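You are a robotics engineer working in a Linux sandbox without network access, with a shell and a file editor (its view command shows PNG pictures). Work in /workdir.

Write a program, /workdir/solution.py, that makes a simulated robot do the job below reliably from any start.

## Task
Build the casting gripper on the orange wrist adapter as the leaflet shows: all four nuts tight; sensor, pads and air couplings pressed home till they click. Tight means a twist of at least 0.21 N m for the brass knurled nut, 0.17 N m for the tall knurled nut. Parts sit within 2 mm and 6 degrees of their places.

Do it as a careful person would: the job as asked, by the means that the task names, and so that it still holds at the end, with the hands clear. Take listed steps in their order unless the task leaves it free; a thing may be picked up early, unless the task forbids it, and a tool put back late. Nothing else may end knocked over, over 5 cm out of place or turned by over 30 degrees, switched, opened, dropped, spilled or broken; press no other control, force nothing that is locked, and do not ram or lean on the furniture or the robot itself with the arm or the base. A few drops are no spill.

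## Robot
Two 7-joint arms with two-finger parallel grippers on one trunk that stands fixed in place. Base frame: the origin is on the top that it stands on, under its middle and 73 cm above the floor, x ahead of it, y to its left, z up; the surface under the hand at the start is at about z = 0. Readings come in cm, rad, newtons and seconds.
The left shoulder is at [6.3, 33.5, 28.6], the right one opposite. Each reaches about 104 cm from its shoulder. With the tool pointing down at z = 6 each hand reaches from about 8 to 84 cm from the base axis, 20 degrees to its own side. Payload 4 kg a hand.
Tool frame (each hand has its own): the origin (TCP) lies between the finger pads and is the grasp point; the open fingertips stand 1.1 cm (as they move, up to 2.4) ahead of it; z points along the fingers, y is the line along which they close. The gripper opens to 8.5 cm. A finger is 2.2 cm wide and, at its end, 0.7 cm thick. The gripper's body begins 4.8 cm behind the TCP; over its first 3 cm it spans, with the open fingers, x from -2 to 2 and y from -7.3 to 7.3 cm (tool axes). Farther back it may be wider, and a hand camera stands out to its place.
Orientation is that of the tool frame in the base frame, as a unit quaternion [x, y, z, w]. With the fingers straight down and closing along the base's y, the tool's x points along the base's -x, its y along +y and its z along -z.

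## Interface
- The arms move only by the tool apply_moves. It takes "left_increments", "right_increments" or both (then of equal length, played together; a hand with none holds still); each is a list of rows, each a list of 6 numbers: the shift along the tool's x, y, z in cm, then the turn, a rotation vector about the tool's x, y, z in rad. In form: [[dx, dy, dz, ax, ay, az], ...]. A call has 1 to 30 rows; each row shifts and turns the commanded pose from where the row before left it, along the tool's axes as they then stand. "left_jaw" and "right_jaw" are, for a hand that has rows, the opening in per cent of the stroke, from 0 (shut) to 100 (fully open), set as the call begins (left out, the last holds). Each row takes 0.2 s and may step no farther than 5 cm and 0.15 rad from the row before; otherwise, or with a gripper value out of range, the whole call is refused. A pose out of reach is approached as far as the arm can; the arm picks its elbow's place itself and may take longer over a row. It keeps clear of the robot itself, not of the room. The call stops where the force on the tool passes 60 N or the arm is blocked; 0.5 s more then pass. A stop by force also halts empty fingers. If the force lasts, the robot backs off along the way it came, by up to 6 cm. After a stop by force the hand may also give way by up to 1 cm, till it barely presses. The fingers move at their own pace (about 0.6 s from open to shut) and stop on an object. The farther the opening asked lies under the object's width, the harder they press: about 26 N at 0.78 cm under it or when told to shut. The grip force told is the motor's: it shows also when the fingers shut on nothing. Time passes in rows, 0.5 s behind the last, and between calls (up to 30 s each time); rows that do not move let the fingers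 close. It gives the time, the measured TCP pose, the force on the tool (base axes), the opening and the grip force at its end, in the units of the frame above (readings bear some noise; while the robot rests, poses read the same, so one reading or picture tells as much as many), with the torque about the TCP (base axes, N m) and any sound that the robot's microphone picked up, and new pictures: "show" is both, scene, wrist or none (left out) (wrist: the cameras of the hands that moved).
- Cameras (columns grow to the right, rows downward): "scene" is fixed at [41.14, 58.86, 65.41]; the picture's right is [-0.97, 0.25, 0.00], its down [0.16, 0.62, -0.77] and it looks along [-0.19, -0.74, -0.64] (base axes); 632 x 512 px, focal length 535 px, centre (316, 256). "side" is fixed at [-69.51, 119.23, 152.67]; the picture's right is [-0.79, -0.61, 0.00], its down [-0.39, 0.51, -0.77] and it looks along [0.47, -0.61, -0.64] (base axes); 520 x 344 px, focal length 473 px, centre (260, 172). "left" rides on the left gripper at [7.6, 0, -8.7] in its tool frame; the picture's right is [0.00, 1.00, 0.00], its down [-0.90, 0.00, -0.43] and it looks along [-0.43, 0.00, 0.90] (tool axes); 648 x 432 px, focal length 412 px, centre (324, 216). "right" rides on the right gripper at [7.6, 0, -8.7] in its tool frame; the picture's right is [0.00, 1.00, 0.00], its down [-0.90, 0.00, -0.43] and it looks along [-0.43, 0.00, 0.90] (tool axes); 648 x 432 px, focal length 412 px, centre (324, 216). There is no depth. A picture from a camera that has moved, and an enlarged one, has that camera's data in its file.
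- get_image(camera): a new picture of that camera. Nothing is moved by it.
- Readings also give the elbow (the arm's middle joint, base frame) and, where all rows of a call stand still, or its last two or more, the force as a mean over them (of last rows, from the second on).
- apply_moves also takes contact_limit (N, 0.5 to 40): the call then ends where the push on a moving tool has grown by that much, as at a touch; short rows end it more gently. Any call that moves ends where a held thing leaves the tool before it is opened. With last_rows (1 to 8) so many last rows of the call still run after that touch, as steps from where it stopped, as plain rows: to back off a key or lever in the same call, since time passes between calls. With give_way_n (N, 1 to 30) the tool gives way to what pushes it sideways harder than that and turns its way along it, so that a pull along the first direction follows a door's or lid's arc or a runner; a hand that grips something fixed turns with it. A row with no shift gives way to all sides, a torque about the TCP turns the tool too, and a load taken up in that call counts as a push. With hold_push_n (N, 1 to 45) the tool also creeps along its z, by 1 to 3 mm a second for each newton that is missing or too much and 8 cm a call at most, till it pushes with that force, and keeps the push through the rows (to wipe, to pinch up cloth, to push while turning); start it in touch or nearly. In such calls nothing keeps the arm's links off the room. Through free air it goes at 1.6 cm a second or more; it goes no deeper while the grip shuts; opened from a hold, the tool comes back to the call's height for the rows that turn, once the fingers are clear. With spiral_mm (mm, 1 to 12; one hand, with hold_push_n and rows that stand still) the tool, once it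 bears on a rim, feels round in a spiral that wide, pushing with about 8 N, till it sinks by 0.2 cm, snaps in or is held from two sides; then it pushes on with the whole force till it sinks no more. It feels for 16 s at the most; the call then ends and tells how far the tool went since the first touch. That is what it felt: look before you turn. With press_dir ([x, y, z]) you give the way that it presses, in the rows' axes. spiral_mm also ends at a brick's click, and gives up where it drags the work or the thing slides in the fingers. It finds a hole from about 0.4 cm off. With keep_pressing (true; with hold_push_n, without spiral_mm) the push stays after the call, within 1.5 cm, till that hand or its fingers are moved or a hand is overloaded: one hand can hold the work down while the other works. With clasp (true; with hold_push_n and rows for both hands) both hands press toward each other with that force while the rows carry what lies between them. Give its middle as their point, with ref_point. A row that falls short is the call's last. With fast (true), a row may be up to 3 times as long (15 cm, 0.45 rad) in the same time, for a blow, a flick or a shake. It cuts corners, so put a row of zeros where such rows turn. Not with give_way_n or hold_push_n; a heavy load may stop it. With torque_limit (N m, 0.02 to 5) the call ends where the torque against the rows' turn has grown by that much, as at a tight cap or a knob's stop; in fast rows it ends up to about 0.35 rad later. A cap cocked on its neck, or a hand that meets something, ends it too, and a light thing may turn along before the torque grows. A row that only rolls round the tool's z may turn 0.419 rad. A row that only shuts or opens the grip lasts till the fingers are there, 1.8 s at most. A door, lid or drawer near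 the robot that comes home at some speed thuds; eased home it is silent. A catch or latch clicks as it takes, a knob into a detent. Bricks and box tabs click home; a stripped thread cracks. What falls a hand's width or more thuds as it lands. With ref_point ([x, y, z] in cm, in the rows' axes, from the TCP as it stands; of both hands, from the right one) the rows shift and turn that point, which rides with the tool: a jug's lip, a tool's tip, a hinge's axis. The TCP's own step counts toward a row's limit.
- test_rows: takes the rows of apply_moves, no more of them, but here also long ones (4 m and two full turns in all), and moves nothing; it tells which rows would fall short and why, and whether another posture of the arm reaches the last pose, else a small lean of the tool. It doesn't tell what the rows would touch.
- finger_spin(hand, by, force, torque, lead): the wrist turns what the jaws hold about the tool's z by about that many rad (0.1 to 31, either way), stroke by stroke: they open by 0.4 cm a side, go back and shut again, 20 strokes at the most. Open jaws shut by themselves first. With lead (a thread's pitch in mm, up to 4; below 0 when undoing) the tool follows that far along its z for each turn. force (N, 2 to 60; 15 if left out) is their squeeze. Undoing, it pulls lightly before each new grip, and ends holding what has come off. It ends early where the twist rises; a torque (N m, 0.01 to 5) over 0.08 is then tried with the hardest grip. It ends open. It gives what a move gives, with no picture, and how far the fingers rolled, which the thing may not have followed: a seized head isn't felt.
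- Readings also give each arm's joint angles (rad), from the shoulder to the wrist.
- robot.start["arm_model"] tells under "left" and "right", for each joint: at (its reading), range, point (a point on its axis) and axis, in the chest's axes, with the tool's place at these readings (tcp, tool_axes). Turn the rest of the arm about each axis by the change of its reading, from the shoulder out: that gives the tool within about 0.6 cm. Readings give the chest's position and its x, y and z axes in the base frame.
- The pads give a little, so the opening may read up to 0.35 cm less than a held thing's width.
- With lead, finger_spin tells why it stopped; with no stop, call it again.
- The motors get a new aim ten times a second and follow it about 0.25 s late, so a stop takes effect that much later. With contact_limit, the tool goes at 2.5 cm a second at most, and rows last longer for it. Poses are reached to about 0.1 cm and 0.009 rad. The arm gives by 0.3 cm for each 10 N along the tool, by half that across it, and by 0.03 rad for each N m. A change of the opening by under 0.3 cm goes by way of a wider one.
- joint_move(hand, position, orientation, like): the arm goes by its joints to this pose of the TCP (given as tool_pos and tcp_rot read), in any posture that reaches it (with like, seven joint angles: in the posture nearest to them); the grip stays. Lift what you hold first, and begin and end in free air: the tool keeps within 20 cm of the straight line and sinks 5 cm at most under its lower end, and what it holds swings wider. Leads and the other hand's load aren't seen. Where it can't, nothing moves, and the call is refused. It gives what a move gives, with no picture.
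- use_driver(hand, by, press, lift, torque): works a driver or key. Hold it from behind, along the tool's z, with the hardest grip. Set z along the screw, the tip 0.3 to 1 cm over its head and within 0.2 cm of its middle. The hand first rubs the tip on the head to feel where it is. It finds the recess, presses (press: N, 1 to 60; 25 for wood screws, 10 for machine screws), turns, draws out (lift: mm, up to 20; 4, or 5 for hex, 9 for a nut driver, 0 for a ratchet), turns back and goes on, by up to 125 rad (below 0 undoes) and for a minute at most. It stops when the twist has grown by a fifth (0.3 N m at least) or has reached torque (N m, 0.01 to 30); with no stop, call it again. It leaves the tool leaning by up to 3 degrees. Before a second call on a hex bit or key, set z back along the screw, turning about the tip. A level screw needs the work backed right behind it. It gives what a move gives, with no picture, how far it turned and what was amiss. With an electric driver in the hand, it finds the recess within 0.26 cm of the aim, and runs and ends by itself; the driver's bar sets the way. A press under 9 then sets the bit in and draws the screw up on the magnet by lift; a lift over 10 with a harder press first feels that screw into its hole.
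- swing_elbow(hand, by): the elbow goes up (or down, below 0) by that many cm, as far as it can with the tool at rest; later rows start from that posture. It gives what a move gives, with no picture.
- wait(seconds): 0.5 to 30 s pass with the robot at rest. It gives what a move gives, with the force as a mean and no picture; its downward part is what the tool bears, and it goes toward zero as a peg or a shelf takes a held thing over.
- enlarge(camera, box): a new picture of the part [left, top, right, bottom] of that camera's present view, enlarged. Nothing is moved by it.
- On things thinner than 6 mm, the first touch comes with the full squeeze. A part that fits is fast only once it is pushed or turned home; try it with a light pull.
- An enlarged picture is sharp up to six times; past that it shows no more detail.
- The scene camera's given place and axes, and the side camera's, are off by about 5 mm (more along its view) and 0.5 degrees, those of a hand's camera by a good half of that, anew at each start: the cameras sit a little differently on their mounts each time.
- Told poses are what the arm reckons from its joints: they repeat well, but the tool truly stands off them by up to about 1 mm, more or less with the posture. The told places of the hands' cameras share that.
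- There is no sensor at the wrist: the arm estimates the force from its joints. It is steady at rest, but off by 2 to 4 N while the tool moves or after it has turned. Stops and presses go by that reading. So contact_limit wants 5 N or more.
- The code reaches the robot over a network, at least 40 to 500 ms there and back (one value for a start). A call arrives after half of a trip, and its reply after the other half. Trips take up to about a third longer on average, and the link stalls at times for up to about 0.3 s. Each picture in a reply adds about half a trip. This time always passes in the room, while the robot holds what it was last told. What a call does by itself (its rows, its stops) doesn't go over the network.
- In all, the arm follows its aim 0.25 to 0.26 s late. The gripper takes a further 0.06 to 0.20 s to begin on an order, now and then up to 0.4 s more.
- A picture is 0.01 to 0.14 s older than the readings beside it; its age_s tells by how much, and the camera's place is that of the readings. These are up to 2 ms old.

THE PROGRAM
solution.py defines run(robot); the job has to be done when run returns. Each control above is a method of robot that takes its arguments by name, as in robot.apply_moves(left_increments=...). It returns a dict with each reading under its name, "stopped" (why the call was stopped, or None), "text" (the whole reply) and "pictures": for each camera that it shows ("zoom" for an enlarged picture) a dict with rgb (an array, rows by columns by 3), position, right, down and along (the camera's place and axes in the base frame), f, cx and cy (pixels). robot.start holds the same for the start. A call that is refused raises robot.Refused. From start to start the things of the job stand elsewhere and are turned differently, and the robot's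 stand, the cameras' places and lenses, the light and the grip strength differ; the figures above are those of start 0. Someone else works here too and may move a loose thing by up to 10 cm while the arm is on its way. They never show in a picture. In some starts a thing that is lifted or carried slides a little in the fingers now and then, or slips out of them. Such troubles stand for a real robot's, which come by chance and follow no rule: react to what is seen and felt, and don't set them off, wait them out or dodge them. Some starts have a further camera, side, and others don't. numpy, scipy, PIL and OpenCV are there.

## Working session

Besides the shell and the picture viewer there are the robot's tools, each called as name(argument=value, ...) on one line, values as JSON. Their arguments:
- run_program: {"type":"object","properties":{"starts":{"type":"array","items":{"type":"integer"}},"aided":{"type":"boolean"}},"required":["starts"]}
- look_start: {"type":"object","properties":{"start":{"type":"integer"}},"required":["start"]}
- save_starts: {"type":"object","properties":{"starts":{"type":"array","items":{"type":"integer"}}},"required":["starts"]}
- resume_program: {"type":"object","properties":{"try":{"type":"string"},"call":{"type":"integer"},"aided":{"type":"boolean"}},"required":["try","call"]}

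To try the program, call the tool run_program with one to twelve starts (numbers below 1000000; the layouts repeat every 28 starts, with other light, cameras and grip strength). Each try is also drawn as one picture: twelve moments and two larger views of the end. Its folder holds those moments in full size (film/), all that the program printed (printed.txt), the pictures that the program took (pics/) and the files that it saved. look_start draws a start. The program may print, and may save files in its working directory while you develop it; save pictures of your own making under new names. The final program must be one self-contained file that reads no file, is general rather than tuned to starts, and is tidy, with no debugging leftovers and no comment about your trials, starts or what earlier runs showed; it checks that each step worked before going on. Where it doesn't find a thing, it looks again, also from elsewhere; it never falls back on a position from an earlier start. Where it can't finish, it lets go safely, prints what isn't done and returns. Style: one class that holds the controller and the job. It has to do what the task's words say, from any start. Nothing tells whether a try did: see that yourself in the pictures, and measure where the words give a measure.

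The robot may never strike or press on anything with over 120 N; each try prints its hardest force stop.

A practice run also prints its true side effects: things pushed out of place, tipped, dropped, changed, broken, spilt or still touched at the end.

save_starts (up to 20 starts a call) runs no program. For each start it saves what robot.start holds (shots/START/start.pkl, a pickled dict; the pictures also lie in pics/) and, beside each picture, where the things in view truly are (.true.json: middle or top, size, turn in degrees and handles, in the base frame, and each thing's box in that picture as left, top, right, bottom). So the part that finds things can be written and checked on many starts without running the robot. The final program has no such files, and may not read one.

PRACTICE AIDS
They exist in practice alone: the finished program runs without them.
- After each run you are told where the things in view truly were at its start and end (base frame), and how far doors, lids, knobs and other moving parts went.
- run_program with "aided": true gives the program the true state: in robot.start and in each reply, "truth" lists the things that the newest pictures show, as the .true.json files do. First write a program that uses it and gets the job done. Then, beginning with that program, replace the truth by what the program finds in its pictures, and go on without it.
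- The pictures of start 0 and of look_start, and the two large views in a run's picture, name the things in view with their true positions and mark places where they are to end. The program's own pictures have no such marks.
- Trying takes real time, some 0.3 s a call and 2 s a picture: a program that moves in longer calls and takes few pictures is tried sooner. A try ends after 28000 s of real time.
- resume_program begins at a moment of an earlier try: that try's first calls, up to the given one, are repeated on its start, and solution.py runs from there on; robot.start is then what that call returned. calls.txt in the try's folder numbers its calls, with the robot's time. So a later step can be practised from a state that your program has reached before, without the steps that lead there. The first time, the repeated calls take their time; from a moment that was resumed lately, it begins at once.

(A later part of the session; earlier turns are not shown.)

```bash
cd /workdir/dev; cat p9_job.py; cat t_dry.py fake.py rl.py lg.sh
```

```text
    # ------------------------------------------------------------ taking a part and putting it down

    def settle(self, hand, goal, near, true, **options):
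        """Brings the tool within near cm and true rad of a goal, aiming past it by what the arm falls short."""
        aim = goal
        for _ in range(4):
            stopped = self.move(hand, aim, **options)
            distance, twist = apart(self.tool(hand), goal)
            if stopped or (distance < near and twist < true):
                break
            aim = goal @ inverse(self.tool(hand)) @ aim

    def take(self, plan):
        """Looks at a part from close by, grips it and lifts it out from among the other things."""
        hand, part, grip, things = plan.hand, plan.part, plan.grip, self.things(without=plan.part)
        self.travel(hand, standoff(part.frame @ grip.tool), grip.opening)
        self.confirm(part, self.look(hand, middle_of(part), part.shape.radius + 3))
        if not any(self.takes(hand, part, [grip], things)):
            raise RuntimeError(f"the {part.kind} needs another grip")
        goal = part.frame @ grip.tool
        self.move(hand, standoff(goal))
        self.move(hand, goal, contact_limit=9)
        if apart(self.tool(hand), goal)[0] > 0.45:
            raise RuntimeError(f"the {hand} hand met something on its way to the {part.kind}")
        self.play(hand, [self.aim(hand)], 0)
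        if not -0.45 < self.width(hand) - grip.width < 0.3:
            self.play(hand, [self.aim(hand)], grip.opening)
            self.lose(part)
            raise RuntimeError(f"the {hand} hand did not get hold of the {part.kind}")
        miss = inverse(goal) @ self.tool(hand)
        part.in_hand = inverse(grip.tool @ pose(miss[:3, 3] * [1, 0, 1], turn(turn_vector(miss[:3, :3]) * EY)))
        part.grip, self.held[hand] = grip, part
        self.loose = [t for t in self.loose if t is not part]
        if self.play(hand, through([self.aim(hand)] + way_out(part, grip, things), step=1.0), contact_limit=20):
            raise RuntimeError(f"the {part.kind} caught on something")

    def measure_hold(self, hand, view):
        """Learns from a view how the part sits in the fingers; tells whether it has slid."""
        part = self.held[hand]
        before, axes = view.tool @ part.in_hand, view.tool[:3, :3]
        still = fit(part.shape, before, [view], (0.25, 0.2, 0.12, 0.08, 0.06), (0.15, 0.06, 0.06, 0.03, 0.04, 0.03), axes=axes)
        slid = [fit(part.shape, moved(before, np.r_[axes @ shift, tilt * axes[:, 1]], view.tool[:3, 3] + 1.5 * axes[:, 2]), [view],
                    (0.5, 0.4, 0.3, 0.2, 0.12, 0.08, 0.06), (0.4, 0.06, 0.4, 0.03, 0.2, 0.03), axes=axes)
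                for shift, tilt in ((np.zeros(3), 0), (0.6 * EZ, 0), (np.zeros(3), 0.25), (np.zeros(3), -0.25))]
        frame = max([still] + slid, key=lambda f: np.dot(agreement(part.shape, f, [view]), (1 + 0.1 * (f is still), -0.3)))
        part.in_hand = inverse(view.tool) @ frame
        distance, twist = apart(before, frame)
        return distance > 0.6 or twist > 0.12

    def height(self, hand, place):
        """How high the held part is over a place."""
        return (self.tool(hand) @ self.held[hand].in_hand)[2, 3] - place[2, 3]

    def lower(self, hand, by, step, force):
        """Lowers the hand in short steps, till it pushes with a force at the most."""
        return self.move(hand, shifted(self.aim(hand), -by * EZ), step=step, contact_limit=force)

    def release(self, hand, opening):
        self.held[hand] = None
        self.play(hand, [self.aim(hand)], opening)

    def withdraw(self, hand):
        self.move(hand, standoff(self.aim(hand)), step=2.5)

    def put_down(self, hand, place):
        """Leaves the held part on the table, in about this pose."""
        part = self.held[hand]
        self.travel(hand, shifted(place, STANDOFF * EZ) @ inverse(part.in_hand))
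        self.measure_hold(hand, self.look(hand))
        goal = place @ inverse(part.in_hand)
        self.move(hand, raised(shifted(goal, 0.8 * EZ), goal[2, 3] + 0.4 - lowest(hands_at([goal], part.grip.width))[0]), step=2.5)
        for _ in range(2):
            if self.height(hand, place) > 0.25:
                self.lower(hand, self.height(hand, place) + 0.35, 0.12, 5)
        part.frame, part.views = place, []
        part.frame = list(variants(part, []))[-1].frame if 0.02 < tilt_of(part) < 0.4 else place
        self.release(hand, part.grip.width + 1.4)
        self.loose.append(part)
        self.withdraw(hand)

    def put_aside(self, hand):
        """Leaves the held part in a free place, standing as well as the grip allows."""
        part, grip = self.held[hand], self.held[hand].grip
        rest = getattr(grip, "rest", pose())
        grip = Record(tool=inverse(part.in_hand), opening=grip.width + 1.4, rest=rest)
        place = next(self.free_places(hand, part, grip, self.things()), None)
        if place is None:
            raise RuntimeError(f"there is no place for the {part.kind}")
        self.put_down(hand, place)

    def shift_part(self, plan):
        self.take(plan)
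        self.put_down(plan.hand, plan.place)

    # ------------------------------------------------------------ fitting a part

    def seen_motion(self, view, step, screens):
        """The motion from where the step's seat is thought to be to where a view shows it."""
        motion = best_motion(self.fitted, [view], (0.3, 0.2, 0.15, 0.1, 0.07), (0.15, 0.15, 0.05, 0.002, 0.002, 0.005), screens)
        if step.host is None:
            return motion
        host = self.steps[step.host].part
        others = [thing(t.shape, motion @ t.frame) for t in self.fitted if t is not host]
        return best_motion([thing(host.shape, motion @ host.frame)], [view], (0.12, 0.08, 0.06),
                           (0.05, 0.05, 0.02, 0.002, 0.002, 0.01), screens + others) @ motion

    def feel_for_seat(self, hand):
        """Feels round in a spiral till the held part sinks; tells whether it did."""
        down = (-self.aim(hand)[2, :3]).tolist()
        if self.play(hand, [self.aim(hand)] * 3, hold_push_n=12, spiral_mm=3, press_dir=down):
            return True
        self.move(hand, shifted(self.aim(hand), 3 * EZ), step=1.0)
        self.aims[hand] = self.told(hand)
        return False

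    def enter(self, hand, kind, seat):
        """Lowers the held part into its seat, as far as it goes without force; tells whether it got there."""
        goal = shifted(seat, (kind.rim + 0.4) * EZ) @ inverse(self.held[hand].in_hand)
        self.move(hand, shifted(goal, 0.6 * EZ), step=2.0)
        self.settle(hand, goal, 0.07, 0.004 if self.held[hand].kind == "body" else 0.012)
        for attempt in range(3):
            if attempt and not self.feel_for_seat(hand):
                return False
            self.lower(hand, self.height(hand, seat) - kind.entered + 0.35, 0.2, 6)
            if self.height(hand, seat) < kind.entered + 0.33:
                return True
        return False

    def insert(self, hand, step):
        """Brings the held part over its seat, aims by a view of both and enters it; returns the seat as seen."""
        part, kind = self.held[hand], KINDS[step.kind]
        for _ in range(5):
            (cost,), (seat,) = self.seat_choices(hand, step, [shifted(inverse(part.in_hand), 0.3 * EZ)], self.things())
            if cost == np.inf:
                break
            self.travel(hand, shifted(seat, (kind.rim + HOVER) * EZ) @ inverse(part.in_hand))
            view = self.look(hand)
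            if self.measure_hold(hand, view):
                continue
            seat = self.seen_motion(view, step, [thing(part.shape, view.tool @ part.in_hand)]) @ seat
            if self.enter(hand, kind, seat):
                return seat
            self.move(hand, raised(self.aim(hand), view.tool[2, 3]), step=1.0)
        raise RuntimeError(f"the {step.kind} does not go into its seat")

    def press_home(self, hand, step, seat):
        """Presses the held part in till it clicks, if need be again with the shut fingertips."""
        kind = KINDS[step.kind]
        self.lower(hand, 1.6, 0.2, 22)
        self.release(hand, kind.width + 0.8)
        top = carry(seat, SHAPES[step.kind].high[2] * EZ)
        over = pose(top + (fingertip(0) + kind.entered + 0.7) * EZ, axes_from(-EZ, self.aim(hand)[:3, 0]))
        for force in (28, 38):
            if "snap" in self.sounds:
                return
            self.move(hand, over, step=1.5)
            self.settle(hand, over, 0.1, 0.02, opening=0)
            self.lower(hand, 3, 0.2, force)
        if "snap" not in self.sounds:
            raise RuntimeError(f"the {step.kind} did not click")

    def roll_room(self, hand, axis, opening):
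        """The rolls about its axis that the tool can take from this pose, in steps, in the way that tightens."""
        arm, ends = self.arms[hand], []
        for sign in (-1, 1):
            tools = np.array([axis @ pose(axes=turn(sign * ROLL_STEP * k * EZ)) for k in range(1, 27)])
            joints = follow(arm, self.joints(hand), tools)[0][1:]
            free = (joint_room(arm, joints) > 0.12) & (self.clearance(hand, tools, joints, opening, self.things()) > 0.05)
            other = self.arm_balls(OTHER[hand], self.joints(OTHER[hand]))[0]
            free &= gap_to_balls(self.arm_balls(hand, joints), other) > 2 * SELF_GAP
            ends.append(sign * np.argmin(np.append(free, False)))
        return max(ends[0], ends[1] - 26), ends[1]

    def screw_home(self, hand, step, seat):
        """Runs the held nut down its stud in long strokes, and tightens it."""
        kind = KINDS[step.kind]
        place = (self.tool(hand) @ self.held[hand].in_hand)[:3, 3] * [1, 1, 0] + seat[2, 3] * EZ
        axis = pose(place + (kind.tip + 0.15 + fingertip(kind.width)) * EZ, axes_from(-EZ, self.aim(hand)[:3, 0]))
        loose, light = kind.width + 0.7, kind.width - 0.55
        self.release(hand, loose)
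        self.move(hand, axis, step=1.0)
        first, last = self.roll_room(hand, axis, loose)
        rolled = [axis @ pose(axes=turn(ROLL_STEP * k * EZ)) for k in range(first, last + 1)]
        at, left = -first, 2 * np.pi * kind.entered / THREAD_PITCH
        while left > 0 and len(rolled) > 6:
            stroke = rolled[at:][:int(left / ROLL_STEP) + 2]
            if self.play(hand, stroke[:1] * 2 + [shifted(tool, -0.1 * EZ) for tool in stroke], light, torque_limit=0.35):
                break
            left, end = left - ROLL_STEP * (len(stroke) - 1), at + len(stroke) - 1
            at = 0 if left > 0 else min(end, len(rolled) // 2)
            self.play(hand, [self.aim(hand)] * 2 + rolled[at:end + 1][::-1], loose)
        for _ in range(4):
            stopped = self.call("finger_spin", hand=hand, by=31, force=15, torque=1.45 * kind.twist, lead=10 * THREAD_PITCH)["stopped"]
            self.aims[hand], self.openings[hand] = self.told(hand), self.width(hand)
            if stopped:
                break
        if "twist" not in str(stopped):
            raise RuntimeError(f"the {step.kind} did not get tight")

    def seen_in_seat(self, hand, step, seat):
        """The pose of a step's part as a new view shows it, given the pose of its seat."""
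        shape, kind = SHAPES[step.kind], KINDS[step.kind]
        view = self.look(hand)
        motion = self.seen_motion(view, step, [thing(shape, seat)])
        seat = min(self.seat(step) @ symmetries(step.kind), key=lambda frame: apart(frame, seat)[1])
        screens = [thing(t.shape, motion @ t.frame) for t in self.fitted]
        frames = [fit(shape, shifted(motion @ seat, up * EZ), [view], (0.15, 0.1, 0.08, 0.06), (0.04, 0.04, 0.15, 0.01, 0.01, 0.02), screens)
                  for up in (0, 0.3, 0.6, kind.rim)]
        scores = [agreement(shape, frame, [view], 0.07, screens) for frame in frames]
        best = np.argmax(np.dot(scores, (1, -0.3)))
        return inverse(motion) @ frames[best], seat, np.divide(*scores[best])

    def fit_part(self, hand, step):
        """Seats the held part, makes it fast and checks by eye that it is in its place."""
        part, kind, self.sounds = self.held[hand], KINDS[step.kind], ""
        seat = self.insert(hand, step)
        part.frame = seat
        try:
            if kind.twist:
                self.screw_home(hand, step, seat)
            elif kind.clicks:
                self.press_home(hand, step, seat)
            else:
                self.release(hand, kind.width + 0.8)
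            self.withdraw(hand)
            frame, seat, shown = self.seen_in_seat(hand, step, seat)
            distance, twist = apart(frame, seat)
            if shown < 0.25 or distance > 0.25 or twist > 0.08:
                raise RuntimeError(f"the {step.kind} is not in its place")
        except RuntimeError:
            self.lose(part)
            raise
        part.frame, step.part = seat, part
        self.fitted.append(part)

    # ------------------------------------------------------------ the job

    def recover(self):
        """Backs both hands out of whatever they are near, and sets down what they hold."""
        for hand in HANDS:
            if gap_to_things(hands_at([self.tool(hand)], self.width(hand)), self.surroundings())[0] < 0.5:
                self.move(hand, shifted(self.aim(hand), STANDOFF * EZ) if self.held[hand] else standoff(self.aim(hand)), step=1.5)
            if self.held[hand]:
                self.put_aside(hand)

    def persist(self, piece_of_work, *arguments):
        """Repeats a piece of work till it tells that it is done, recovering from what goes wrong."""
        troubles = []
        for _ in range(ROUNDS):
            try:
                if troubles:
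                    self.recover()
                if piece_of_work(*arguments):
                    return
            except RuntimeError as trouble:
                troubles.append(str(trouble))
                print(f"Setback: {trouble}.")
                if troubles.count(str(trouble)) > 2 and "slipped" not in str(trouble):
                    break
        raise RuntimeError("the setbacks do not end")

    def clear_adapter(self):
        """Moves one of the parts that the growing gripper would hem in; tells whether none is left."""
        plan = next(filter(None, map(self.early_plan, self.loose)), None)
        if plan:
            self.shift_part(plan)
        return not plan

    def advance(self, step):
        """Does the next thing toward a step; tells whether the step is done."""
        if not any(part.kind == step.kind for part in self.loose):
            self.search(step.kind)
        if not any(part.kind == step.kind for part in self.loose):
            raise RuntimeError(f"the {step.kind} is nowhere to be seen")
        plan = self.plan_for(step)
        if plan.place is not None:
            self.shift_part(plan)
            return False
        self.take(plan)
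        self.fit_part(plan.hand, step)
        return True

    def stand_clear(self):
        for hand in HANDS:
            if self.adapter:
                self.make_way(hand, np.array([[*middle_of(self.adapter), 15]]))

    def build(self):
        try:
            self.survey()
            self.persist(self.clear_adapter)
            for step in self.steps:
                self.persist(self.advance, step)
        except RuntimeError as trouble:
            print(f"Giving up: {trouble}.")
            self.recover()
        self.stand_clear()
        undone = [step.kind for step in self.steps if not step.part]
        print("Not fitted: " + ", ".join(undone) + "." if undone else "The gripper is built.")


def run(robot):
    CastingGripperJob(robot).build()
from t_plan import *
def dry(L):
    J=job(L); R=J.robot; T=time.time(); out=[]
    J.confirm=lambda part,view:None
    J.seen_in_seat=lambda h,s,seat:(seat,seat,1)
    J.survey=lambda:None
    take=J.take; am=R.apply_moves; cur=[0]
    def tk(plan): cur[0]=plan.grip.width; take(plan)
    J.take=tk
    def moves(**k):
        r=am(**k)
        for h in HANDS:
            if k.get(h+'_jaw')==0: R.w[h]=cur[0]
        r=R.reply(); r['heard']='snap'; return r
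    R.apply_moves=moves
    def spin(hand,**k): r=R.reply(); r['stopped']='twist'; return r
    R.finger_spin=spin
    J.lower=lambda h,by,step,force:J.move(h,shifted(J.aim(h),-min(by-.35,2.5 if force<10 else .3)*EZ),step=step)
    rr=J.roll_room
    def roll(*a): r=rr(*a); out.append(r); return r
    J.roll_room=roll
    J.build()
    return L,round(R.t),len(R.log),round(time.time()-T),out,sum(l[1]=='J' for l in R.log)
if __name__=='__main__':
    for r in Pool(2).imap(dry,[int(a) for a in sys.argv[1:]] or range(28)): print(r,flush=True)
# kinematic stand-in for the robot, for dry runs of the motion code
import pickle,numpy as np
from scipy.spatial.transform import Rotation
class Fake:
    class Refused(Exception): pass
    def __init__(s,g,start):
        s.g=g; s.start=pickle.load(open(f'/workdir/shots/{start}/start.pkl','rb')); s.arm={h:g['read_arm'](s.start,h) for h in g['HANDS']}
        s.q={h:np.array(s.start[h+'_joint angles']) for h in s.arm}; s.cmd={h:g['pose'](s.start[h+'_tool_pos'],Rotation.from_quat(s.start[h+'_tcp_rot']).as_matrix()) for h in s.arm}
        s.w={h:8.5 for h in s.arm}; s.t=0; s.log=[]; s.trace=[]
    def reply(s):
        r={'stopped':None,'text':'','t':s.t}
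        for h in s.arm:
            T=s.g['forward'](s.arm[h],s.q[h][None])[0][0]
            r.update({h+'_tool_pos':T[:3,3].tolist(),h+'_tcp_rot':Rotation.from_matrix(T[:3,:3]).as_quat().tolist(),h+'_joint angles':s.q[h].tolist(),h+'_grip_width':s.w[h],h+'_ft_force':[0,0,0],h+'_torque':[0,0,0]})
        return r
    def apply_moves(s,**k):
        g=s.g
        for h in s.arm:
            rows=k.get(h+'_increments')
            if not rows: continue
            assert len(rows)<=30
            if h+'_jaw' in k: s.w[h]=k[h+'_jaw']*.085
            for r in rows:
                assert np.linalg.norm(r[:3])<=5 and (np.linalg.norm(r[3:])<=.15 or np.linalg.norm(r[3:5])<1e-6),r
                s.cmd[h]=s.cmd[h]@g['pose'](r[:3],g['turn'](r[3:])); s.q[h]=np.clip(g['approach'](s.arm[h],s.q[h][None],s.cmd[h][None],3)[0][0],*s.arm[h].limit.T); s.trace.append((h,s.q[h]))
            s.t+=.2*len(rows)+.9; s.log.append((h,len(rows)))
        return s.reply()
    def joint_move(s,hand,position,orientation,like):
        s.t+=np.abs(s.q[hand]-like).max()/.35+1; s.q[hand]=np.array(like); s.cmd[hand]=s.g['pose'](position,Rotation.from_quat(orientation).as_matrix()); s.log.append((hand,'J')); return s.reply()
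    def get_image(s,camera,box=None):
        C=s.g['forward'](s.arm[camera],s.q[camera][None])[0][0]@s.g['CAMERA']; r=s.reply()
        p=dict(rgb=np.zeros((43,64,3),np.uint8),position=C[:3,3],right=C[:3,0],down=C[:3,1],along=C[:3,2],f=412,cx=324,cy=216); r['pictures']={camera:p,'zoom':p}; s.log.append((camera,'P')); return r
    enlarge=get_image
# loads saved views and checkpoints of dev runs
import os; os.environ['OMP_NUM_THREADS']=os.environ['OPENBLAS_NUM_THREADS']='1'
import sys; sys.path.insert(0,'/workdir/dev')
from devlib import *
g=load(*'p0_head p1_shapes p2_parts p3_vision p4_space p5_find p5b_identify p5c_grasp p6_motion p7_survey p8_plan p9_job'.split()); globals().update(g)
class U(pickle.Unpickler):
    def persistent_load(s,k):
        if k=='robot': return None
        if isinstance(k,tuple): v=lv(k[1]); v.camera=np.array(k[2]); v.doubt=k[3]; return v
        return SHAPES[k[2:]] if k.startswith('S:') else g[k]
def lv(f,n=None):
    if n is not None: f='/workdir/runs/%s/v/%03d'%(f,n)
    v=Record(**U(open(f+'.pkl','rb')).load()); v.rgb=cv2.imread(f+'.png')[...,::-1].copy()
    v.layers=[edge_layer(v.rgb,s) for s in (1,2,4)]; v.tones=v.layers[0].tones; return v
def ck(run,n):
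    J=CastingGripperJob.__new__(CastingGripperJob); vars(J).update(U(open('/workdir/runs/%s/ck%04d.pkl'%(run,n),'rb')).load()); return J
def show(views,name,cols=2,scale=1,over=True):
    ims=[]
    for v in views:
        items=[(t.shape,t.frame) for t in v.things+[v.held]*bool(v.held)] if over else []
        im=overlay(g,v,items,scale); cv2.putText(im,os.path.basename(v.file),(5,18),0,.6,(255,255,0),2); ims.append(cv2.resize(im,(648*scale,432*scale)))
    while len(ims)%cols: ims.append(ims[0]*0)
    cv2.imwrite('/workdir/pics/'+name+'.png',np.vstack([np.hstack(ims[i:i+cols]) for i in range(0,len(ims),cols)])[...,::-1])
if __name__=='__main__':
    a=sys.argv; show([lv(a[1],int(n)) for n in a[3:]],a[2],cols=min(2,len(a)-3) if len(a)<9 else 3,over=not a[2].startswith('raw'))
#!/bin/sh
# lg.sh run from to [full]: compact log between call numbers
awk -v a=$2 -v b=$3 '$1>=a && $1<=b' /workdir/runs/$1/log.txt | sed -E 's/  +/ /g; s/\[ /[/g; s/ \]/]/g; s/stopped in row ([0-9]+) \([a-z]+ hand\):/STOP\1/; s/the force on the tool changed.*/contact/; s/ None / /; s/cam-tcp.*//; s/cpu 0$//; s/.contact_limit.: /cl/; s/.torque_limit.: /tl/' | if [ -z "$4" ]; then grep -v -E "> (plan_for|take|insert|enter|roll_room|make_way) |< (enter|insert|roll_room)|seat motion" | sed -E 's/ err \[[^]]*\] \[[^]]*\]//; s/ q \[[^]]*\]//; s/ Tz [-0-9.]*//' | grep -v -E "^ ?[0-9]+ [0-9.]+ play [lr] [0-9]+ ([0-9.]+ )?at .* w [0-9.]+ *$"; else cat; fi | cut -c1-210
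```

```bash
cd /workdir; for r in 11 21 12 26; do echo "== $r"; awk '/> enter/{p=1} p{print} /< enter/{p=0}' runs/013_start$r/log.txt | sed -E 's/  +/ /g; s/\[ /[/g; s/ \]/]/g; s/ q \[[^]]*\]//; s/ Tz [-0-9.]*//; s/stopped in row ([0-9]+) \([a-z]+ hand\):/STOP\1/; s/the force on the tool changed.*/contact/; s/ None / /; s/.contact_limit.: /cl/' | awk '/> enter/{b=""; n=0} {b=b"\n"substr($0,1,190); if(/feel_for_seat/)n=1} /< enter/{if(n)print b}' | head -48; done | cut -c1-170 | head -120
```

```text
== 11

 69 128.8 > enter left . [30.84 7.05 4.61]/[0.1 -150.]
 70 130.5 play l 2 at [30.81 7.11 9.02] err [-0.04 0.01 -0.09] [3 -4 -5] F [-5 1 -3] w 2.47 
 71 131.3 play l 1 at [30.87 7.05 8.49] err [0.02 -0.05 -0.02] [3 -4 -5] F [-2 1 -4] w 2.47 
 71 131.3 off [0.04 -0.04 0.98]
 72 132.8 play l 7 {cl'6'} at [30.82 7.12 8.12] err [-0.03 0.02 0.01] [3 -4 -5] F [-1 1 2] w 2.47 STOP4 contact
 72 132.8 off [-0.01 0.03 0.61]
 72 132.8 > feel_for_seat left
 73 137.1 play l 3 {'hold_push_n': '12', 'spiral_mm': '3', 'press_dir': '[-0.00,0.00,1.00]'} at [30.85 7.05 7.57] err [0. 0. 0.] [0 0 0] F [-1 1 1] w 2.47 STOP3 it sank a
 73 137.1 < feel_for_seat True cpu 0
 73 137.1 off [-0. -0.05 0.06]
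 74 138.4 play l 3 {cl'6'} at [30.85 7.06 7.58] err [0. 0.01 0.03] [0 0 0] F [0 1 0] w 2.47 STOP3 contact
 74 138.4 off [-0. -0.04 0.07]
 74 138.4 < enter True cpu 0

 86 161.2 > enter right . [30.82 7.05 5.19]/[0. 179.9]
 87 162.8 play r 2 at [30.99 4.55 11.52] err [0.13 -0. -0.03] [-5 -1 -5] F [-1 1 -6] w 4.39 
 88 163.7 play r 1 at [30.99 4.49 10.89] err [0.13 -0.06 -0.06] [-2 -7 -5] F [-1 1 -6] w 4.39 
 89 164.6 play r 1 at [30.92 4.56 11.04] err [0.18 -0.05 0.03] [-1 -5 1] F [-1 0 -6] w 4.39 
 90 165.4 play r 1 at [30.78 4.55 10.89] err [0.09 -0.06 -0.03] [-7 -4 -1] F [-2 1 -6] w 4.39 
 91 166.3 play r 1 at [30.91 4.54 10.97] err [0.14 -0.07 -0.] [-3 -2 -5] F [-2 1 -6] w 4.39 
 91 166.3 off [0.05 0. 2.48]
 92 169.5 play r 15 {cl'6'} at [30.88 4.5 9.28] err [0.11 -0.11 0.] [-3 -2 -3] F [0 -1 -5] w 4.39 STOP12 contact
 92 169.5 off [0.01 -0.04 0.79]
 92 169.5 > feel_for_seat right
 93 186.8 play r 3 {'hold_push_n': '12', 'spiral_mm': '3', 'press_dir': '[-0.03,-0.01,1.00]'} at [30.85 4.38 9.] err [0.08 -0.23 -0.28] [61 27 14] F [9 -8 1] w 4.44 
 94 188.2 play r 4 at [30.75 4.77 11.54] err [-0.02 0.16 -0.74] [64 27 14] F [6 4 -8] w 4.44 
 94 188.2 < feel_for_seat False cpu 0
 94 188.2 < enter False cpu 0

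 98 191.5 > enter right . [30.81 7.08 5.19]/[0. 179.9]
 99 193.1 play r 2 at [30.84 4.04 12.11] err [-0.01 -0.59 0.55] [-13 7 7] F [2 -8 -2] w 4.39 
 100 193.9 play r 1 at [30.91 3.97 11.83] err [0.06 -0.66 0.87] [-10 7 10] F [1 -11 6] w 4.39 
 101 194.8 play r 1 at [30.87 4.73 11.26] err [0.06 -0.57 1.17] [-15 6 11] F [0 -12 10] w 4.39 
 102 195.7 play r 1 at [30.85 4.85 11.04] err [0.06 -0.35 1.25] [-8 4 11] F [1 -10 13] w 4.39 
 103 196.6 play r 1 at [30.85 4.85 11.02] err [0.05 -0.12 1.32] [0 1 14] F [2 -5 12] w 4.39 
 103 196.6 off [-0. 0.25 2.53]
 104 198.1 play r 15 {cl'6'} at [30.72 4.75 10.2] err [-0.08 -0.22 0.52] [-7 3 11] F [0 0 -5] w 4.39 STOP4 contact
 104 198.1 off [-0.13 0.13 1.7]
 104 198.1 > feel_for_seat right
 105 215.6 play r 3 {'hold_push_n': '12', 'spiral_mm': '3', 'press_dir': '[-0.02,-0.01,1.00]'} at [31.05 4.6 10.12] err [0.25 -0.37 0.44] [40 55 13] F [-2 2 3] w 4.39 
 106 217.2 play r 4 at [31.36 4.4 12.77] err [0.56 -0.57 0.09] [36 56 25] F [0 0 -6] w 4.39 
 106 217.2 < feel_for_seat False cpu 0
 106 217.2 < enter False cpu 0

 111 220.7 > enter right . [30.81 7.06 5.2]/[0. 179.9]
 112 222.2 play r 2 at [30.79 4.75 12.72] err [-0.06 0.06 0.05] [5 -2 -2] F [0 0 -5] w 4.39 
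 113 223.1 play r 1 at [30.82 4.75 12.15] err [-0.03 0.06 0.08] [5 -2 -4] F [0 0 -5] w 4.39 
== 21

 72 132.2 > enter left . [35.9 -17.99 4.63]/[0. -119.9]
 73 133.4 play l 2 at [35.94 -17.95 9.31] err [-0.03 0.02 0.04] [-2 -1 2] F [2 0 -1] w 2.49 
 74 134.2 play l 1 at [35.91 -17.88 8.63] err [-0.06 0.09 -0.04] [-1 2 4] F [2 -2 1] w 2.49 
 75 134.9 play l 1 at [35.99 -18.04 8.77] err [-0.03 0.02 0.07] [-1 3 1] F [1 3 0] w 2.49 
 76 135.7 play l 1 at [36.02 -17.9 8.65] err [0.02 0.1 0.05] [-2 5 -5] F [3 2 -1] w 2.49 
 77 136.5 play l 1 at [35.97 -17.99 8.63] err [0.02 0.08 0.01] [-6 -3 -3] F [2 2 -2] w 2.49 
 77 136.5 off [0.03 -0.03 0.96]
 78 138.2 play l 7 {cl'6'} at [35.94 -18.06 8.2] err [-0.01 0.01 -0.] [-6 -3 -3] F [-1 -2 1] w 2.49 STOP6 contact
 78 138.2 off [-0. -0.1 0.53]
 78 138.2 > feel_for_seat left
 79 152.7 play l 3 {'hold_push_n': '12', 'spiral_mm': '3', 'press_dir': '[0.00,0.01,1.00]'} at [35.97 -18. 7.62] err [0. 0. 0.] [0 0 0] F [-4 -1 2] w 2.44 STOP3 it sank a
 79 152.7 < feel_for_seat True cpu 0
 79 152.7 off [0. 0. -0.05]
 80 153.7 play l 2 {cl'6'} at [35.96 -18. 7.61] err [-0.01 0. 0.29] [-3 -3 0] F [-1 2 5] w 2.44 
 80 153.7 off [0. -0.01 -0.06]
 80 153.7 < enter True cpu 0

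 199 703.7 > enter right . [35.9 -19.75 9.4]/[0.1 -89.8]
 200 705.0 play r 2 at [35.87 -21.35 16.21] err [-0. 0.07 0.03] [1 -6 -4] F [-1 0 -2] w 2.41 
 201 705.8 play r 1 at [35.81 -21.41 15.58] err [-0.06 0.01 0.] [0 -5 -4] F [-1 0 -1] w 2.41 
 201 705.8 off [-0.04 0.01 2.6]
 202 707.5 play r 15 {cl'6'} at [35.84 -21.33 14.99] err [-0.03 0.09 0.01] [1 -6 -4] F [2 -1 -3] w 2.41 STOP6 contact
 202 707.5 off [-0. 0.09 2.02]
 202 707.5 > feel_for_seat right
 203 726.1 play r 3 {'hold_push_n': '12', 'spiral_mm': '3', 'press_dir': '[-0.02,0.00,1.00]'} at [35.83 -21.55 12.84] err [-0.04 -0.13 -2.14] [4 -7 5] F [-2 -1 9] w 2.41 
 204 727.5 play r 4 at [35.8 -21.53 15.5] err [-0.07 -0.11 -2.48] [4 -6 -15] F [0 -1 -1] w 2.41 
 204 727.5 < feel_for_seat False cpu 0
 204 727.5 < enter False cpu 0

 207 729.9 > enter right . [35.87 -19.75 9.39]/[0.1 -89.7]
 208 731.1 play r 2 at [35.79 -21.33 16.07] err [-0.04 0.04 -0.05] [2 3 -1] F [0 -1 -1] w 2.41 
 209 731.9 play r 1 at [35.81 -21.35 15.53] err [-0.02 0.02 0.01] [2 3 -1] F [0 -1 0] w 2.41 
 209 731.9 off [-0.03 0.03 2.61]
 210 733.8 play r 15 {cl'6'} at [35.85 -21.36 14.86] err [0.02 0.01 0.01] [-2 2 -1] F [-1 1 -2] w 2.41 STOP6 contact
 210 733.8 off [0.01 0. 1.93]
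 210 733.8 > feel_for_seat right
 211 752.3 play r 3 {'hold_push_n': '12', 'spiral_mm': '3', 'press_dir': '[-0.03,-0.01,1.00]'} at [35.85 -21.62 12.73] err [0.02 -0.25 -2.12] [27 0 -4] F [-4 -1 10] w 2.4
 212 753.7 play r 4 at [35.97 -21.79 15.5] err [0.14 -0.42 -2.35] [26 -4 -4] F [0 1 -2] w 2.41 
 212 753.7 < feel_for_seat False cpu 0
 212 753.7 < enter False cpu 0

 215 756.1 > enter right . [35.9 -19.75 9.39]/[0.1 -89.8]
 216 757.5 play r 2 at [35.78 -21.32 16.01] err [-0.07 0.1 -0.03] [-4 -5 7] F [-2 1 -1] w 2.41 
 217 758.3 play r 1 at [35.84 -21.36 15.47] err [-0.01 0.06 0.03] [-2 -3 7] F [-1 1 0] w 2.41 
 217 758.3 off [-0.01 0.05 2.63]
 218 760.3 play r 15 {cl'6'} at [35.87 -21.33 14.55] err [0.02 0.09 0.] [-2 -3 4] F [1 -1 -1] w 2.41 STOP7 contact
 218 760.3 off [0.03 0.08 1.71]
== 12

 124 233.1 > enter right . [35.85 -27.95 5.18]/[0. 0.1]
 125 234.3 play r 2 at [36.01 -27.68 11.62] err [0.1 0.14 0.] [-1 0 -2] F [3 0 -8] w 4.4 
 126 235.1 play r 1 at [36.04 -27.7 11.] err [0.13 0.12 -0.02] [3 -2 -5] F [2 0 -8] w 4.4 
 127 235.8 play r 1 at [35.91 -27.79 11.05] err [0.12 0.14 0.01] [-4 0 -1] F [2 0 -8] w 4.4 
 128 236.6 play r 1 at [35.92 -27.87 10.95] err [0.13 0.09 -0.05] [-1 1 -5] F [3 0 -8] w 4.4 
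 129 237.4 play r 1 at [35.9 -27.86 11.09] err [0.12 0.04 0.02] [2 2 0] F [1 0 -8] w 4.4 
 129 237.4 off [-0.01 -0.03 2.52]
 130 239.8 play r 15 {cl'6'} at [35.91 -27.84 9.73] err [0.13 0.06 0.] [2 2 0] F [0 0 -7] w 4.4 STOP9 contact
 130 239.8 off [-0. -0.01 1.16]
 130 239.8 > feel_for_seat right
 131 246.1 play r 3 {'hold_push_n': '12', 'spiral_mm': '3', 'press_dir': '[-0.01,-0.01,1.00]'} at [35.86 -27.95 8.58] err [0. 0. 0.] [0 0 0] F [1 1 -6] w 4.4 STOP3 it san
 131 246.1 < feel_for_seat True cpu 0
 131 246.1 off [-0.06 -0.12 0.01]
 132 247.2 play r 2 {cl'6'} at [35.86 -27.95 8.59] err [0. 0. 0.03] [0 0 0] F [2 0 -5] w 4.4 STOP2 contact
 132 247.2 off [-0.06 -0.12 0.02]
 132 247.2 < enter True cpu 0

 195 656.6 > enter right . [35.87 -28.03 7.6]/[0.2 59.9]
 196 657.8 play r 2 at [35.88 -27.77 13.21] err [-0.02 0.15 0.06] [1 -4 1] F [2 0 -1] w 1.43 
 197 658.5 play r 1 at [35.89 -27.91 12.57] err [-0.01 0.01 0.02] [1 -4 1] F [2 0 -1] w 1.43 
```

```bash
cd /workdir; ls runs; grep -l "left the tool" runs/*/* 2>/dev/null; grep -n -B6 -A2 "left the tool" runs/008_*/printed.txt | cut -c1-220 | head -40; cat runs/013_start21/calls.txt | head -5; ls runs/013_start21 | head -30
```

```text
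003_start0
004_start0
005_start0
006_start0
006_start1
006_start10
006_start11
006_start2
006_start3
006_start4
006_start5
006_start6
006_start7
006_start8
006_start9
007_start0
008_start12
008_start40
008_start68
008_start96
009_start114
009_start143
009_start56
009_start85
010_start60
010_start61
010_start62
010_start63
010_start64
010_start65
010_start66
010_start67
010_start68
010_start69
010_start70
010_start71
011_start72
011_start73
011_start74
011_start75
011_start76
011_start77
011_start78
011_start79
011_start80
011_start81
011_start82
011_start83
012_start11
012_start12
012_start21
012_start26
013_start11
013_start12
013_start21
013_start26
runs/007_start0/printed.txt
runs/008_start12/log.pkl
runs/008_start12/printed.txt
runs/008_start40/log.pkl
runs/008_start40/printed.txt
runs/008_start68/log.pkl
runs/008_start68/printed.txt
runs/008_start96/log.pkl
runs/008_start96/printed.txt
runs/012_start11/solution.py
runs/012_start12/solution.py
runs/012_start21/solution.py
runs/012_start26/solution.py
runs/013_start11/ck0122.pkl
runs/013_start11/ck0167.pkl
runs/013_start11/ck0203.pkl
runs/013_start11/ck0242.pkl
runs/013_start11/solution.py
runs/013_start12/solution.py
runs/013_start21/solution.py
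runs/013_start26/solution.py
runs/008_start12/printed.txt-105-    press 32 {} [ 0.03 -0.7  -8.11] t700.7 F [-3.8 -2.7 30.4] T [ 0.25 -0.11  0.18] w 2.16 None {'left_mean force': [-2.02, -3.48, 22.24], 'right_mean force': [0.09, 2.1, 1.94], "left joi
runs/008_start12/printed.txt-106-  off left None [-0.68  0.12  2.76] [-0.01 -0.03 -0.  ] [ 1.03  1.24 -0.56  0.46  0.52  1.51  0.3 ]
runs/008_start12/printed.txt-107-blue coupling 0 left t704.9
runs/008_start12/printed.txt-108-    seen-true [ 0.11  0.06 -0.  ] [10.8 23.1]
runs/008_start12/printed.txt-109-  off left None [ 0.38  1.17 -1.82] [-0.03  0.01  0.01] [ 0.72  0.95 -0.48  1.27  0.43  1.   -0.54]
runs/008_start12/printed.txt-110-  off left None [ 0.26 -1.17  0.4 ] [ 0.03  0.   -0.01] [ 0.72  0.96 -0.46  1.26  0.45  1.   -0.55]
runs/008_start12/printed.txt:111:  off left stopped in row 3 (left hand): the held thing left the tool; the commanded pose is now the measured one [ 9.57 -9.51  1.09] [-0.01  0.01  0.7 ] [ 0.73  0.88 -0.46  1.24  0.41  1
runs/008_start12/printed.txt-112-    in hand seen-expected [ 0.02 -0.01 -0.  ] [-0.07 -0.17 -0.  ] [0.6 3. ]
runs/008_start12/printed.txt-113-  off left None [-0.2  -0.28  0.59] [ 0.01 -0.01  0.  ] [ 1.06  0.95 -0.27  1.03  0.25  1.2  -1.32]
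--
runs/008_start40/printed.txt-59-    off [-0.  0.  0.] after guarded [ 0.03  0.06 -0.28]
runs/008_start40/printed.txt-60-    guard t541.1 F [ 1.7 -0.2 -1.3] T [0.13 0.18 0.07] w 2.41 None {"right joints allow a turn about the tool's z of": [2.793, -6.283]}
runs/008_start40/printed.txt-61-finger 1 right t543.2
runs/008_start40/printed.txt-62-    seen-true [0.13 0.01 0.  ] [15.5 29.6]
runs/008_start40/printed.txt-63-  off right None [ 0.27 -0.25 -1.01] [ 0.01 -0.    0.  ] [ 0.62  0.66  1.15  2.46 -1.08  0.69  0.03]
runs/008_start40/printed.txt-64-  off right None [-0.24  0.6   0.52] [-0.01 -0.    0.  ] [ 0.61  0.67  1.13  2.48 -1.1   0.68  0.05]
runs/008_start40/printed.txt:65:  off right stopped in row 2 (right hand): the held thing left the tool; the commanded pose is now the measured one [-6.74 -4.42  9.45] [0.02 0.   2.93] [ 0.72  0.64  1.28  2.46 -1.    0.7
runs/008_start40/printed.txt-66-    in hand seen-expected [ 0.01  0.   -0.  ] [ 0.01 -0.01  0.09] [0.7 3.8]
runs/008_start40/printed.txt-67-    off [-0. -0.  0.] after guarded [ 0.02 -0.01 -0.36]
--
runs/008_start40/printed.txt-103-    press 32 {} [ 0.18 -0.94 -8.06] t696.4 F [-0.2 -8.7 28.1] T [0.24 0.29 0.09] w 2.16 None {'left_mean force': [-0.2, -4.64, 23.05], 'right_mean force': [1.52, 0.49, -3.67], "left joint
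runs/008_start40/printed.txt-104-  off left None [-0.92  0.16  2.64] [-0.01 -0.03  0.01] [ 1.02  1.23 -0.56  0.48  0.52  1.5   0.3 ]
runs/008_start40/printed.txt-105-blue coupling 0 left t699.4
runs/008_start40/printed.txt-106-    seen-true [-0.13 -0.03 -0.  ] [12.5 23.2]
runs/008_start40/printed.txt-107-  off left None [ 0.39  0.97 -1.46] [-0.02  0.01  0.  ] [ 0.73  0.96 -0.46  1.26  0.43  1.   -0.55]
runs/008_start40/printed.txt-108-  off left None [-0.01 -1.09 -0.08] [ 0.02 -0.   -0.01] [ 0.73  0.95 -0.45  1.27  0.44  1.01 -0.55]
runs/008_start40/printed.txt:109:  off left stopped in row 3 (left hand): the held thing left the tool; the commanded pose is now the measured one [ 9.58 -9.59  2.35] [-0.01  0.    0.7 ] [ 0.72  0.9  -0.46  1.25  0.41  1
runs/008_start40/printed.txt-110-    in hand seen-expected [ 0.03  0.   -0.  ] [ 0.09 -0.05  0.  ] [1.2 4.7]
runs/008_start40/printed.txt-111-  off left None [-0.26 -0.41  0.91] [ 0.01 -0.01 -0.  ] [ 1.05  0.96 -0.27  1.03  0.24  1.2  -1.31]
--
runs/008_start68/printed.txt-60-    in hand seen-expected [-0.06 -0.03  0.1 ] [-1.91  0.1  -0.18] [ 9.2 18.7]
runs/008_start68/printed.txt-61-    off [-0.  0.  0.] after guarded [-0.02 -0.02 -0.3 ]
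runs/008_start68/printed.txt-62-    guard t542.7 F [-1.6 -1.3 -1.5] T [ 0.26 -0.09  0.24] w 2.4 None {"right joints allow a turn about the tool's z of": [2.793, -6.283]}
runs/008_start68/printed.txt-63-finger 1 right t545.0
runs/008_start68/printed.txt-64-    seen-true [0.03 0.06 0.  ] [16.  28.6]
runs/008_start68/printed.txt-65-  off right stopped in row 2 (right hand): the force on the tool passed its limit at 60 N (the readings are from after the stop); the commanded pose is now the measured one [-0.01 -0.13 -2
runs/008_start68/printed.txt:66:  off right stopped in row 2 (right hand): the held thing left the tool; the commanded pose is now the measured one [-6.79 -4.27  9.26] [ 0.   -0.    2.93] [ 0.76  0.53  1.28  2.42 -0.81  
runs/008_start68/printed.txt-67-    in hand seen-expected [-0.13  0.   -0.01] [ 0.02  0.75 -1.05] [1.8 5.5]
runs/008_start68/printed.txt-68-    off [0. 0. 0.] after guarded [ 0.04  0.01 -0.26]
--
1 0.8 s apply_moves
2 4.6 s joint_move
3 5.4 s apply_moves
4 10.1 s joint_move
5 11.5 s apply_moves
calls.txt
ck0064.pkl
ck0083.pkl
ck0099.pkl
ck0111.pkl
ck0132.pkl
ck0145.pkl
ck0169.pkl
ck0191.pkl
ck0223.pkl
ck0267.pkl
ck0273.pkl
ck0314.pkl
ck0537.pkl
ck0543.pkl
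ck0545.pkl
ck0584.pkl
ck0597.pkl
film
film.png
log.txt
pics
printed.txt
solution.py
v
```

```bash
cd /workdir; grep -E "^ *[0-9]+ +[0-9.]+ +> (advance|clear_adapter|take_stock|screw_home|press_home|take |insert)" runs/013_start21/log.txt | cut -c1-70 | head -50; sed -n '/> screw_home/,/seen-seat/p' runs/013_start21/log.txt | sed -E 's/  +/ /g; s/\[ /[/g; s/ \]/]/g' | cut -c1-230 | head -40
```

```text
  33   45.0  > take_stock [14]
  64  111.3  > clear_adapter
  64  111.3  > advance step0:ring
  64  111.3    > take plan(left ring@[36.89 13.29  2.12] T0 s21.5 c11 
  70  128.5    > insert left step0:ring
  83  156.5  > advance step1:body
  83  156.5    > take plan(left body@[  9.54 -15.04   3.2 ] T0 s124.7 
  89  168.8    > insert left step1:body
  99  187.9  > advance step2:brass nut
  99  187.9    > take plan(right brass nut@[ 14.61 -39.26   1.01] T0 s
 111  212.3  > advance step2:brass nut
 111  212.3    > take plan(right brass nut@[ 24.96 -61.02   1.01] T0 s
 117  224.8    > insert right step2:brass nut
 124  240.0    > screw_home right step2:brass nut [35.81 -6.22  5.9 ]/
 132  426.8  > advance step3:brass nut
 132  426.8    > take plan(right brass nut@[ 42.62 -53.32   1.12] T54 
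 145  454.5  > advance step3:brass nut
 145  454.5    > take plan(right brass nut@[ 48.95 -57.97   1.01] T0 s
 153  474.0    > insert right step3:brass nut
 158  480.3    > screw_home right step3:brass nut [ 35.88 -29.84   5.8
 169  652.5  > advance step4:sensor
 169  652.5    > take plan(right sensor@[15.03 -3.38  1.4 ] T0 s11.9 c
 175  666.5    > insert right step4:sensor
 183  675.2    > press_home right step4:sensor [ 35.87 -18.07   7.6 ]/
 191  685.8  > advance step5:finger
 191  685.8    > take plan(right finger@[ 46.97 -44.86   2.21] T0 s18.
 197  699.9    > insert right step5:finger
 223  773.0  > advance step5:finger
 223  773.0    > take plan(right finger@[ 37.35 -44.6    3.7 ] T0 s26.
 229  785.6    > insert right step5:finger
 273  900.7  > advance step5:finger
 273  900.7    > take plan(right finger@[ 42.95 -57.99   2.2 ] T0 s14.
 279  910.7    > insert right step5:finger
 314  998.2  > advance step5:finger
 318 1006.1      > take_stock [v067,v068]
 349 1046.4      > take_stock [7]
 422 1208.1      > take_stock [7]
 477 1323.6    > take plan(left finger@[ 23.74 -33.93   2.2 ] T0 s25.9
 484 1343.3    > insert left step5:finger
 543 1491.2  > advance step5:finger
 543 1491.2    > take plan(left finger@[ 21.87 -19.03   2.2 ] T0 s11.0
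 545 1492.0  > advance step5:finger
 550 1499.2      > take_stock [v150,v151]
 556 1508.4    > take plan(left finger@[ 21.1 -19.5   2.2] T0 s25.7 c1
 563 1525.4    > insert left step5:finger
 584 1563.6  > advance step6:finger
 584 1563.6    > take plan(right tall nut@[ 44.   -35.88   1.9 ] T0 s1
 597 1589.2  > advance step6:finger
 597 1589.2  > advance step6:finger
 597 1589.2  > advance step6:finger
 124 240.0 > screw_home right step2:brass nut [35.81 -6.22 5.9]/[0. -119.9]
 125 241.0 play r 1 3.44 at [35.68 -6.15 9.69] err [0.1 0.03 0.] [0 -1 2] F [1 0 0] Tz 0.01 w 3.44 q [0.4 0.6 -0.6 2. 0.5 0.7 1.1] 
 126 241.8 play r 1 None at [35.9 -6.1 9.3] err [0.09 0.07 0.05] [-6 2 2] F [0 2 0] Tz -0.12 w 3.44 q [0.3 0.6 -0.6 1.9 0.5 0.7 1.2] 
 126 241.8 > roll_room right [35.81 -6.17 9.25]/[180. 135.2] 3.44
 126 241.8 < roll_room [-5,21] cpu 0
 127 247.1 play r 24 2.19 {'torque_limit': '0.35'} at [35.83 -6.19 9.23] err [0. 0. 0.] [0 0 0] F [0 -2 1] Tz 0.21 w 2.8 q [0.7 0.5 -0. 2. 0. 0.7 -0.4] stopped in row 12 (right hand): the torque grew by the amount asked; cp is now
 128 309.4 spin None 15.882 6 [1.31 0.66 0.87 1.98 -0.69 0.85 -3.04] [35.84 -6.26 9.05] w 4.17
 129 372.5 spin None 12.113 5 [1.29 0.65 0.85 1.97 -0.69 0.84 -3.05] [36.03 -5.95 9.3] w 6.33
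 130 425.5 spin the twist at the wrist rose to the torque asked for 8.988 5 [1.06 0.55 0.49 1.97 -0.41 0.72 -1.98] [35.86 -6.19 9.29] w 4.23
 131 426.8 play r 4 None at [35.98 -6.35 16.85] err [0.01 -0.1 0.06] [0 0 0] F [0 0 1] Tz 0.13 w 4.23 q [1.1 0.4 0.6 1.9 -0.3 0.9 -2.1] 
 132 426.8 look r v039 cam-tcp [0.05 -0. -0.]
 132 426.8 seat motion [0.01 -0.05 -0.03] [0. -1. -2.]
 132 426.8 seen-seat [-0. -0.03 0.12] [0.13,0.00] shown 0.55 est-true [0.04 -0.04 0.1] tilt 0.1 true 0 yaw -119.9 true -116.0
 158 480.3 > screw_home right step3:brass nut [35.88 -29.84 5.85]/[0.2 -29.9]
 159 481.5 play r 1 3.44 at [35.83 -29.55 9.82] err [-0.01 -0.02 -0.01] [4 -1 1] F [1 -2 1] Tz -0.19 w 3.39 q [0.1 0.4 -0.1 2.3 0.3 0.6 1.1] 
 160 482.2 play r 1 None at [35.84 -29.78 9.17] err [-0.03 0.07 -0.02] [1 -1 2] F [1 0 0] Tz -0.11 w 3.39 q [-0.1 0.4 -0.2 2.3 0.2 0.5 1.3] 
 160 482.2 > roll_room right [35.87 -29.85 9.19]/[180. 90.] 3.44
 160 482.2 < roll_room [-4,22] cpu 0
 161 488.5 play r 25 2.19 {'torque_limit': '0.35'} at [35.83 -29.8 9.09] err [-0.04 0.05 -0.] [-2 -1 -1] F [3 0 -2] Tz -0.23 w 2.77 q [1. 0.7 1.3 2.3 -0.9 0.8 -2.8] 
 162 495.3 play r 29 3.44 at [35.87 -29.79 9.24] err [-0. 0.06 0.05] [6 -2 -1] F [1 0 0] Tz -0.07 w 3.47 q [-0.3 0.4 -0.5 2.3 0.4 0.5 2.] 
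 163 502.2 play r 29 2.19 {'torque_limit': '0.35'} at [35.88 -29.84 9.12] err [0.01 0.01 0.03] [2 1 4] F [0 -1 0] Tz -0.18 w 2.72 q [1. 0.7 1.3 2.3 -0.9 0.8 -2.8] 
 164 509.1 play r 29 3.44 at [35.81 -29.81 9.2] err [-0.06 0.04 0.01] [-3 -1 7] F [0 1 -1] Tz -0.17 w 3.44 q [-0.3 0.4 -0.5 2.3 0.4 0.5 2.] 
 165 514.1 play r 29 2.19 {'torque_limit': '0.35'} at [35.81 -29.86 9.11] err [0. 0. 0.] [0 0 0] F [-1 -2 3] Tz 0.28 w 2.6 q [0.2 0.4 0.1 2.3 -0.1 0.5 0.5] stopped in row 12 (right hand): the torque grew by the amount asked; cp is
 166 578.2 spin None 17.104 6 [0.96 0.63 1.22 2.33 -0.9 0.79 -3.04] [35.86 -29.84 8.82] w 3.92
 167 651.1 spin the twist at the wrist rose to the torque asked for 7.645 5 [0.53 0.4 0.55 2.3 -0.41 0.53 -1.22] [35.84 -29.82 9.08] w 8.51
 168 652.5 play r 4 None at [35.78 -29.87 16.59] err [-0.06 -0.03 0.01] [3 -3 0] F [0 -2 0] Tz 0.12 w 8.51 q [0.7 0.2 0.7 2.2 -0.2 0.8 -1.4] 
 169 652.5 look r v044 cam-tcp [0.01 -0.02 0.02]
 169 652.5 seat motion [-0.01 -0.06 -0.01] [0. -0. -0.]
 169 652.5 seen-seat [-0.01 -0.03 0.16] [0.16,0.00] shown 0.63 est-true [0.08 -0.03 0.14] tilt 0.1 true 0 yaw -29.9 true 160.0
```

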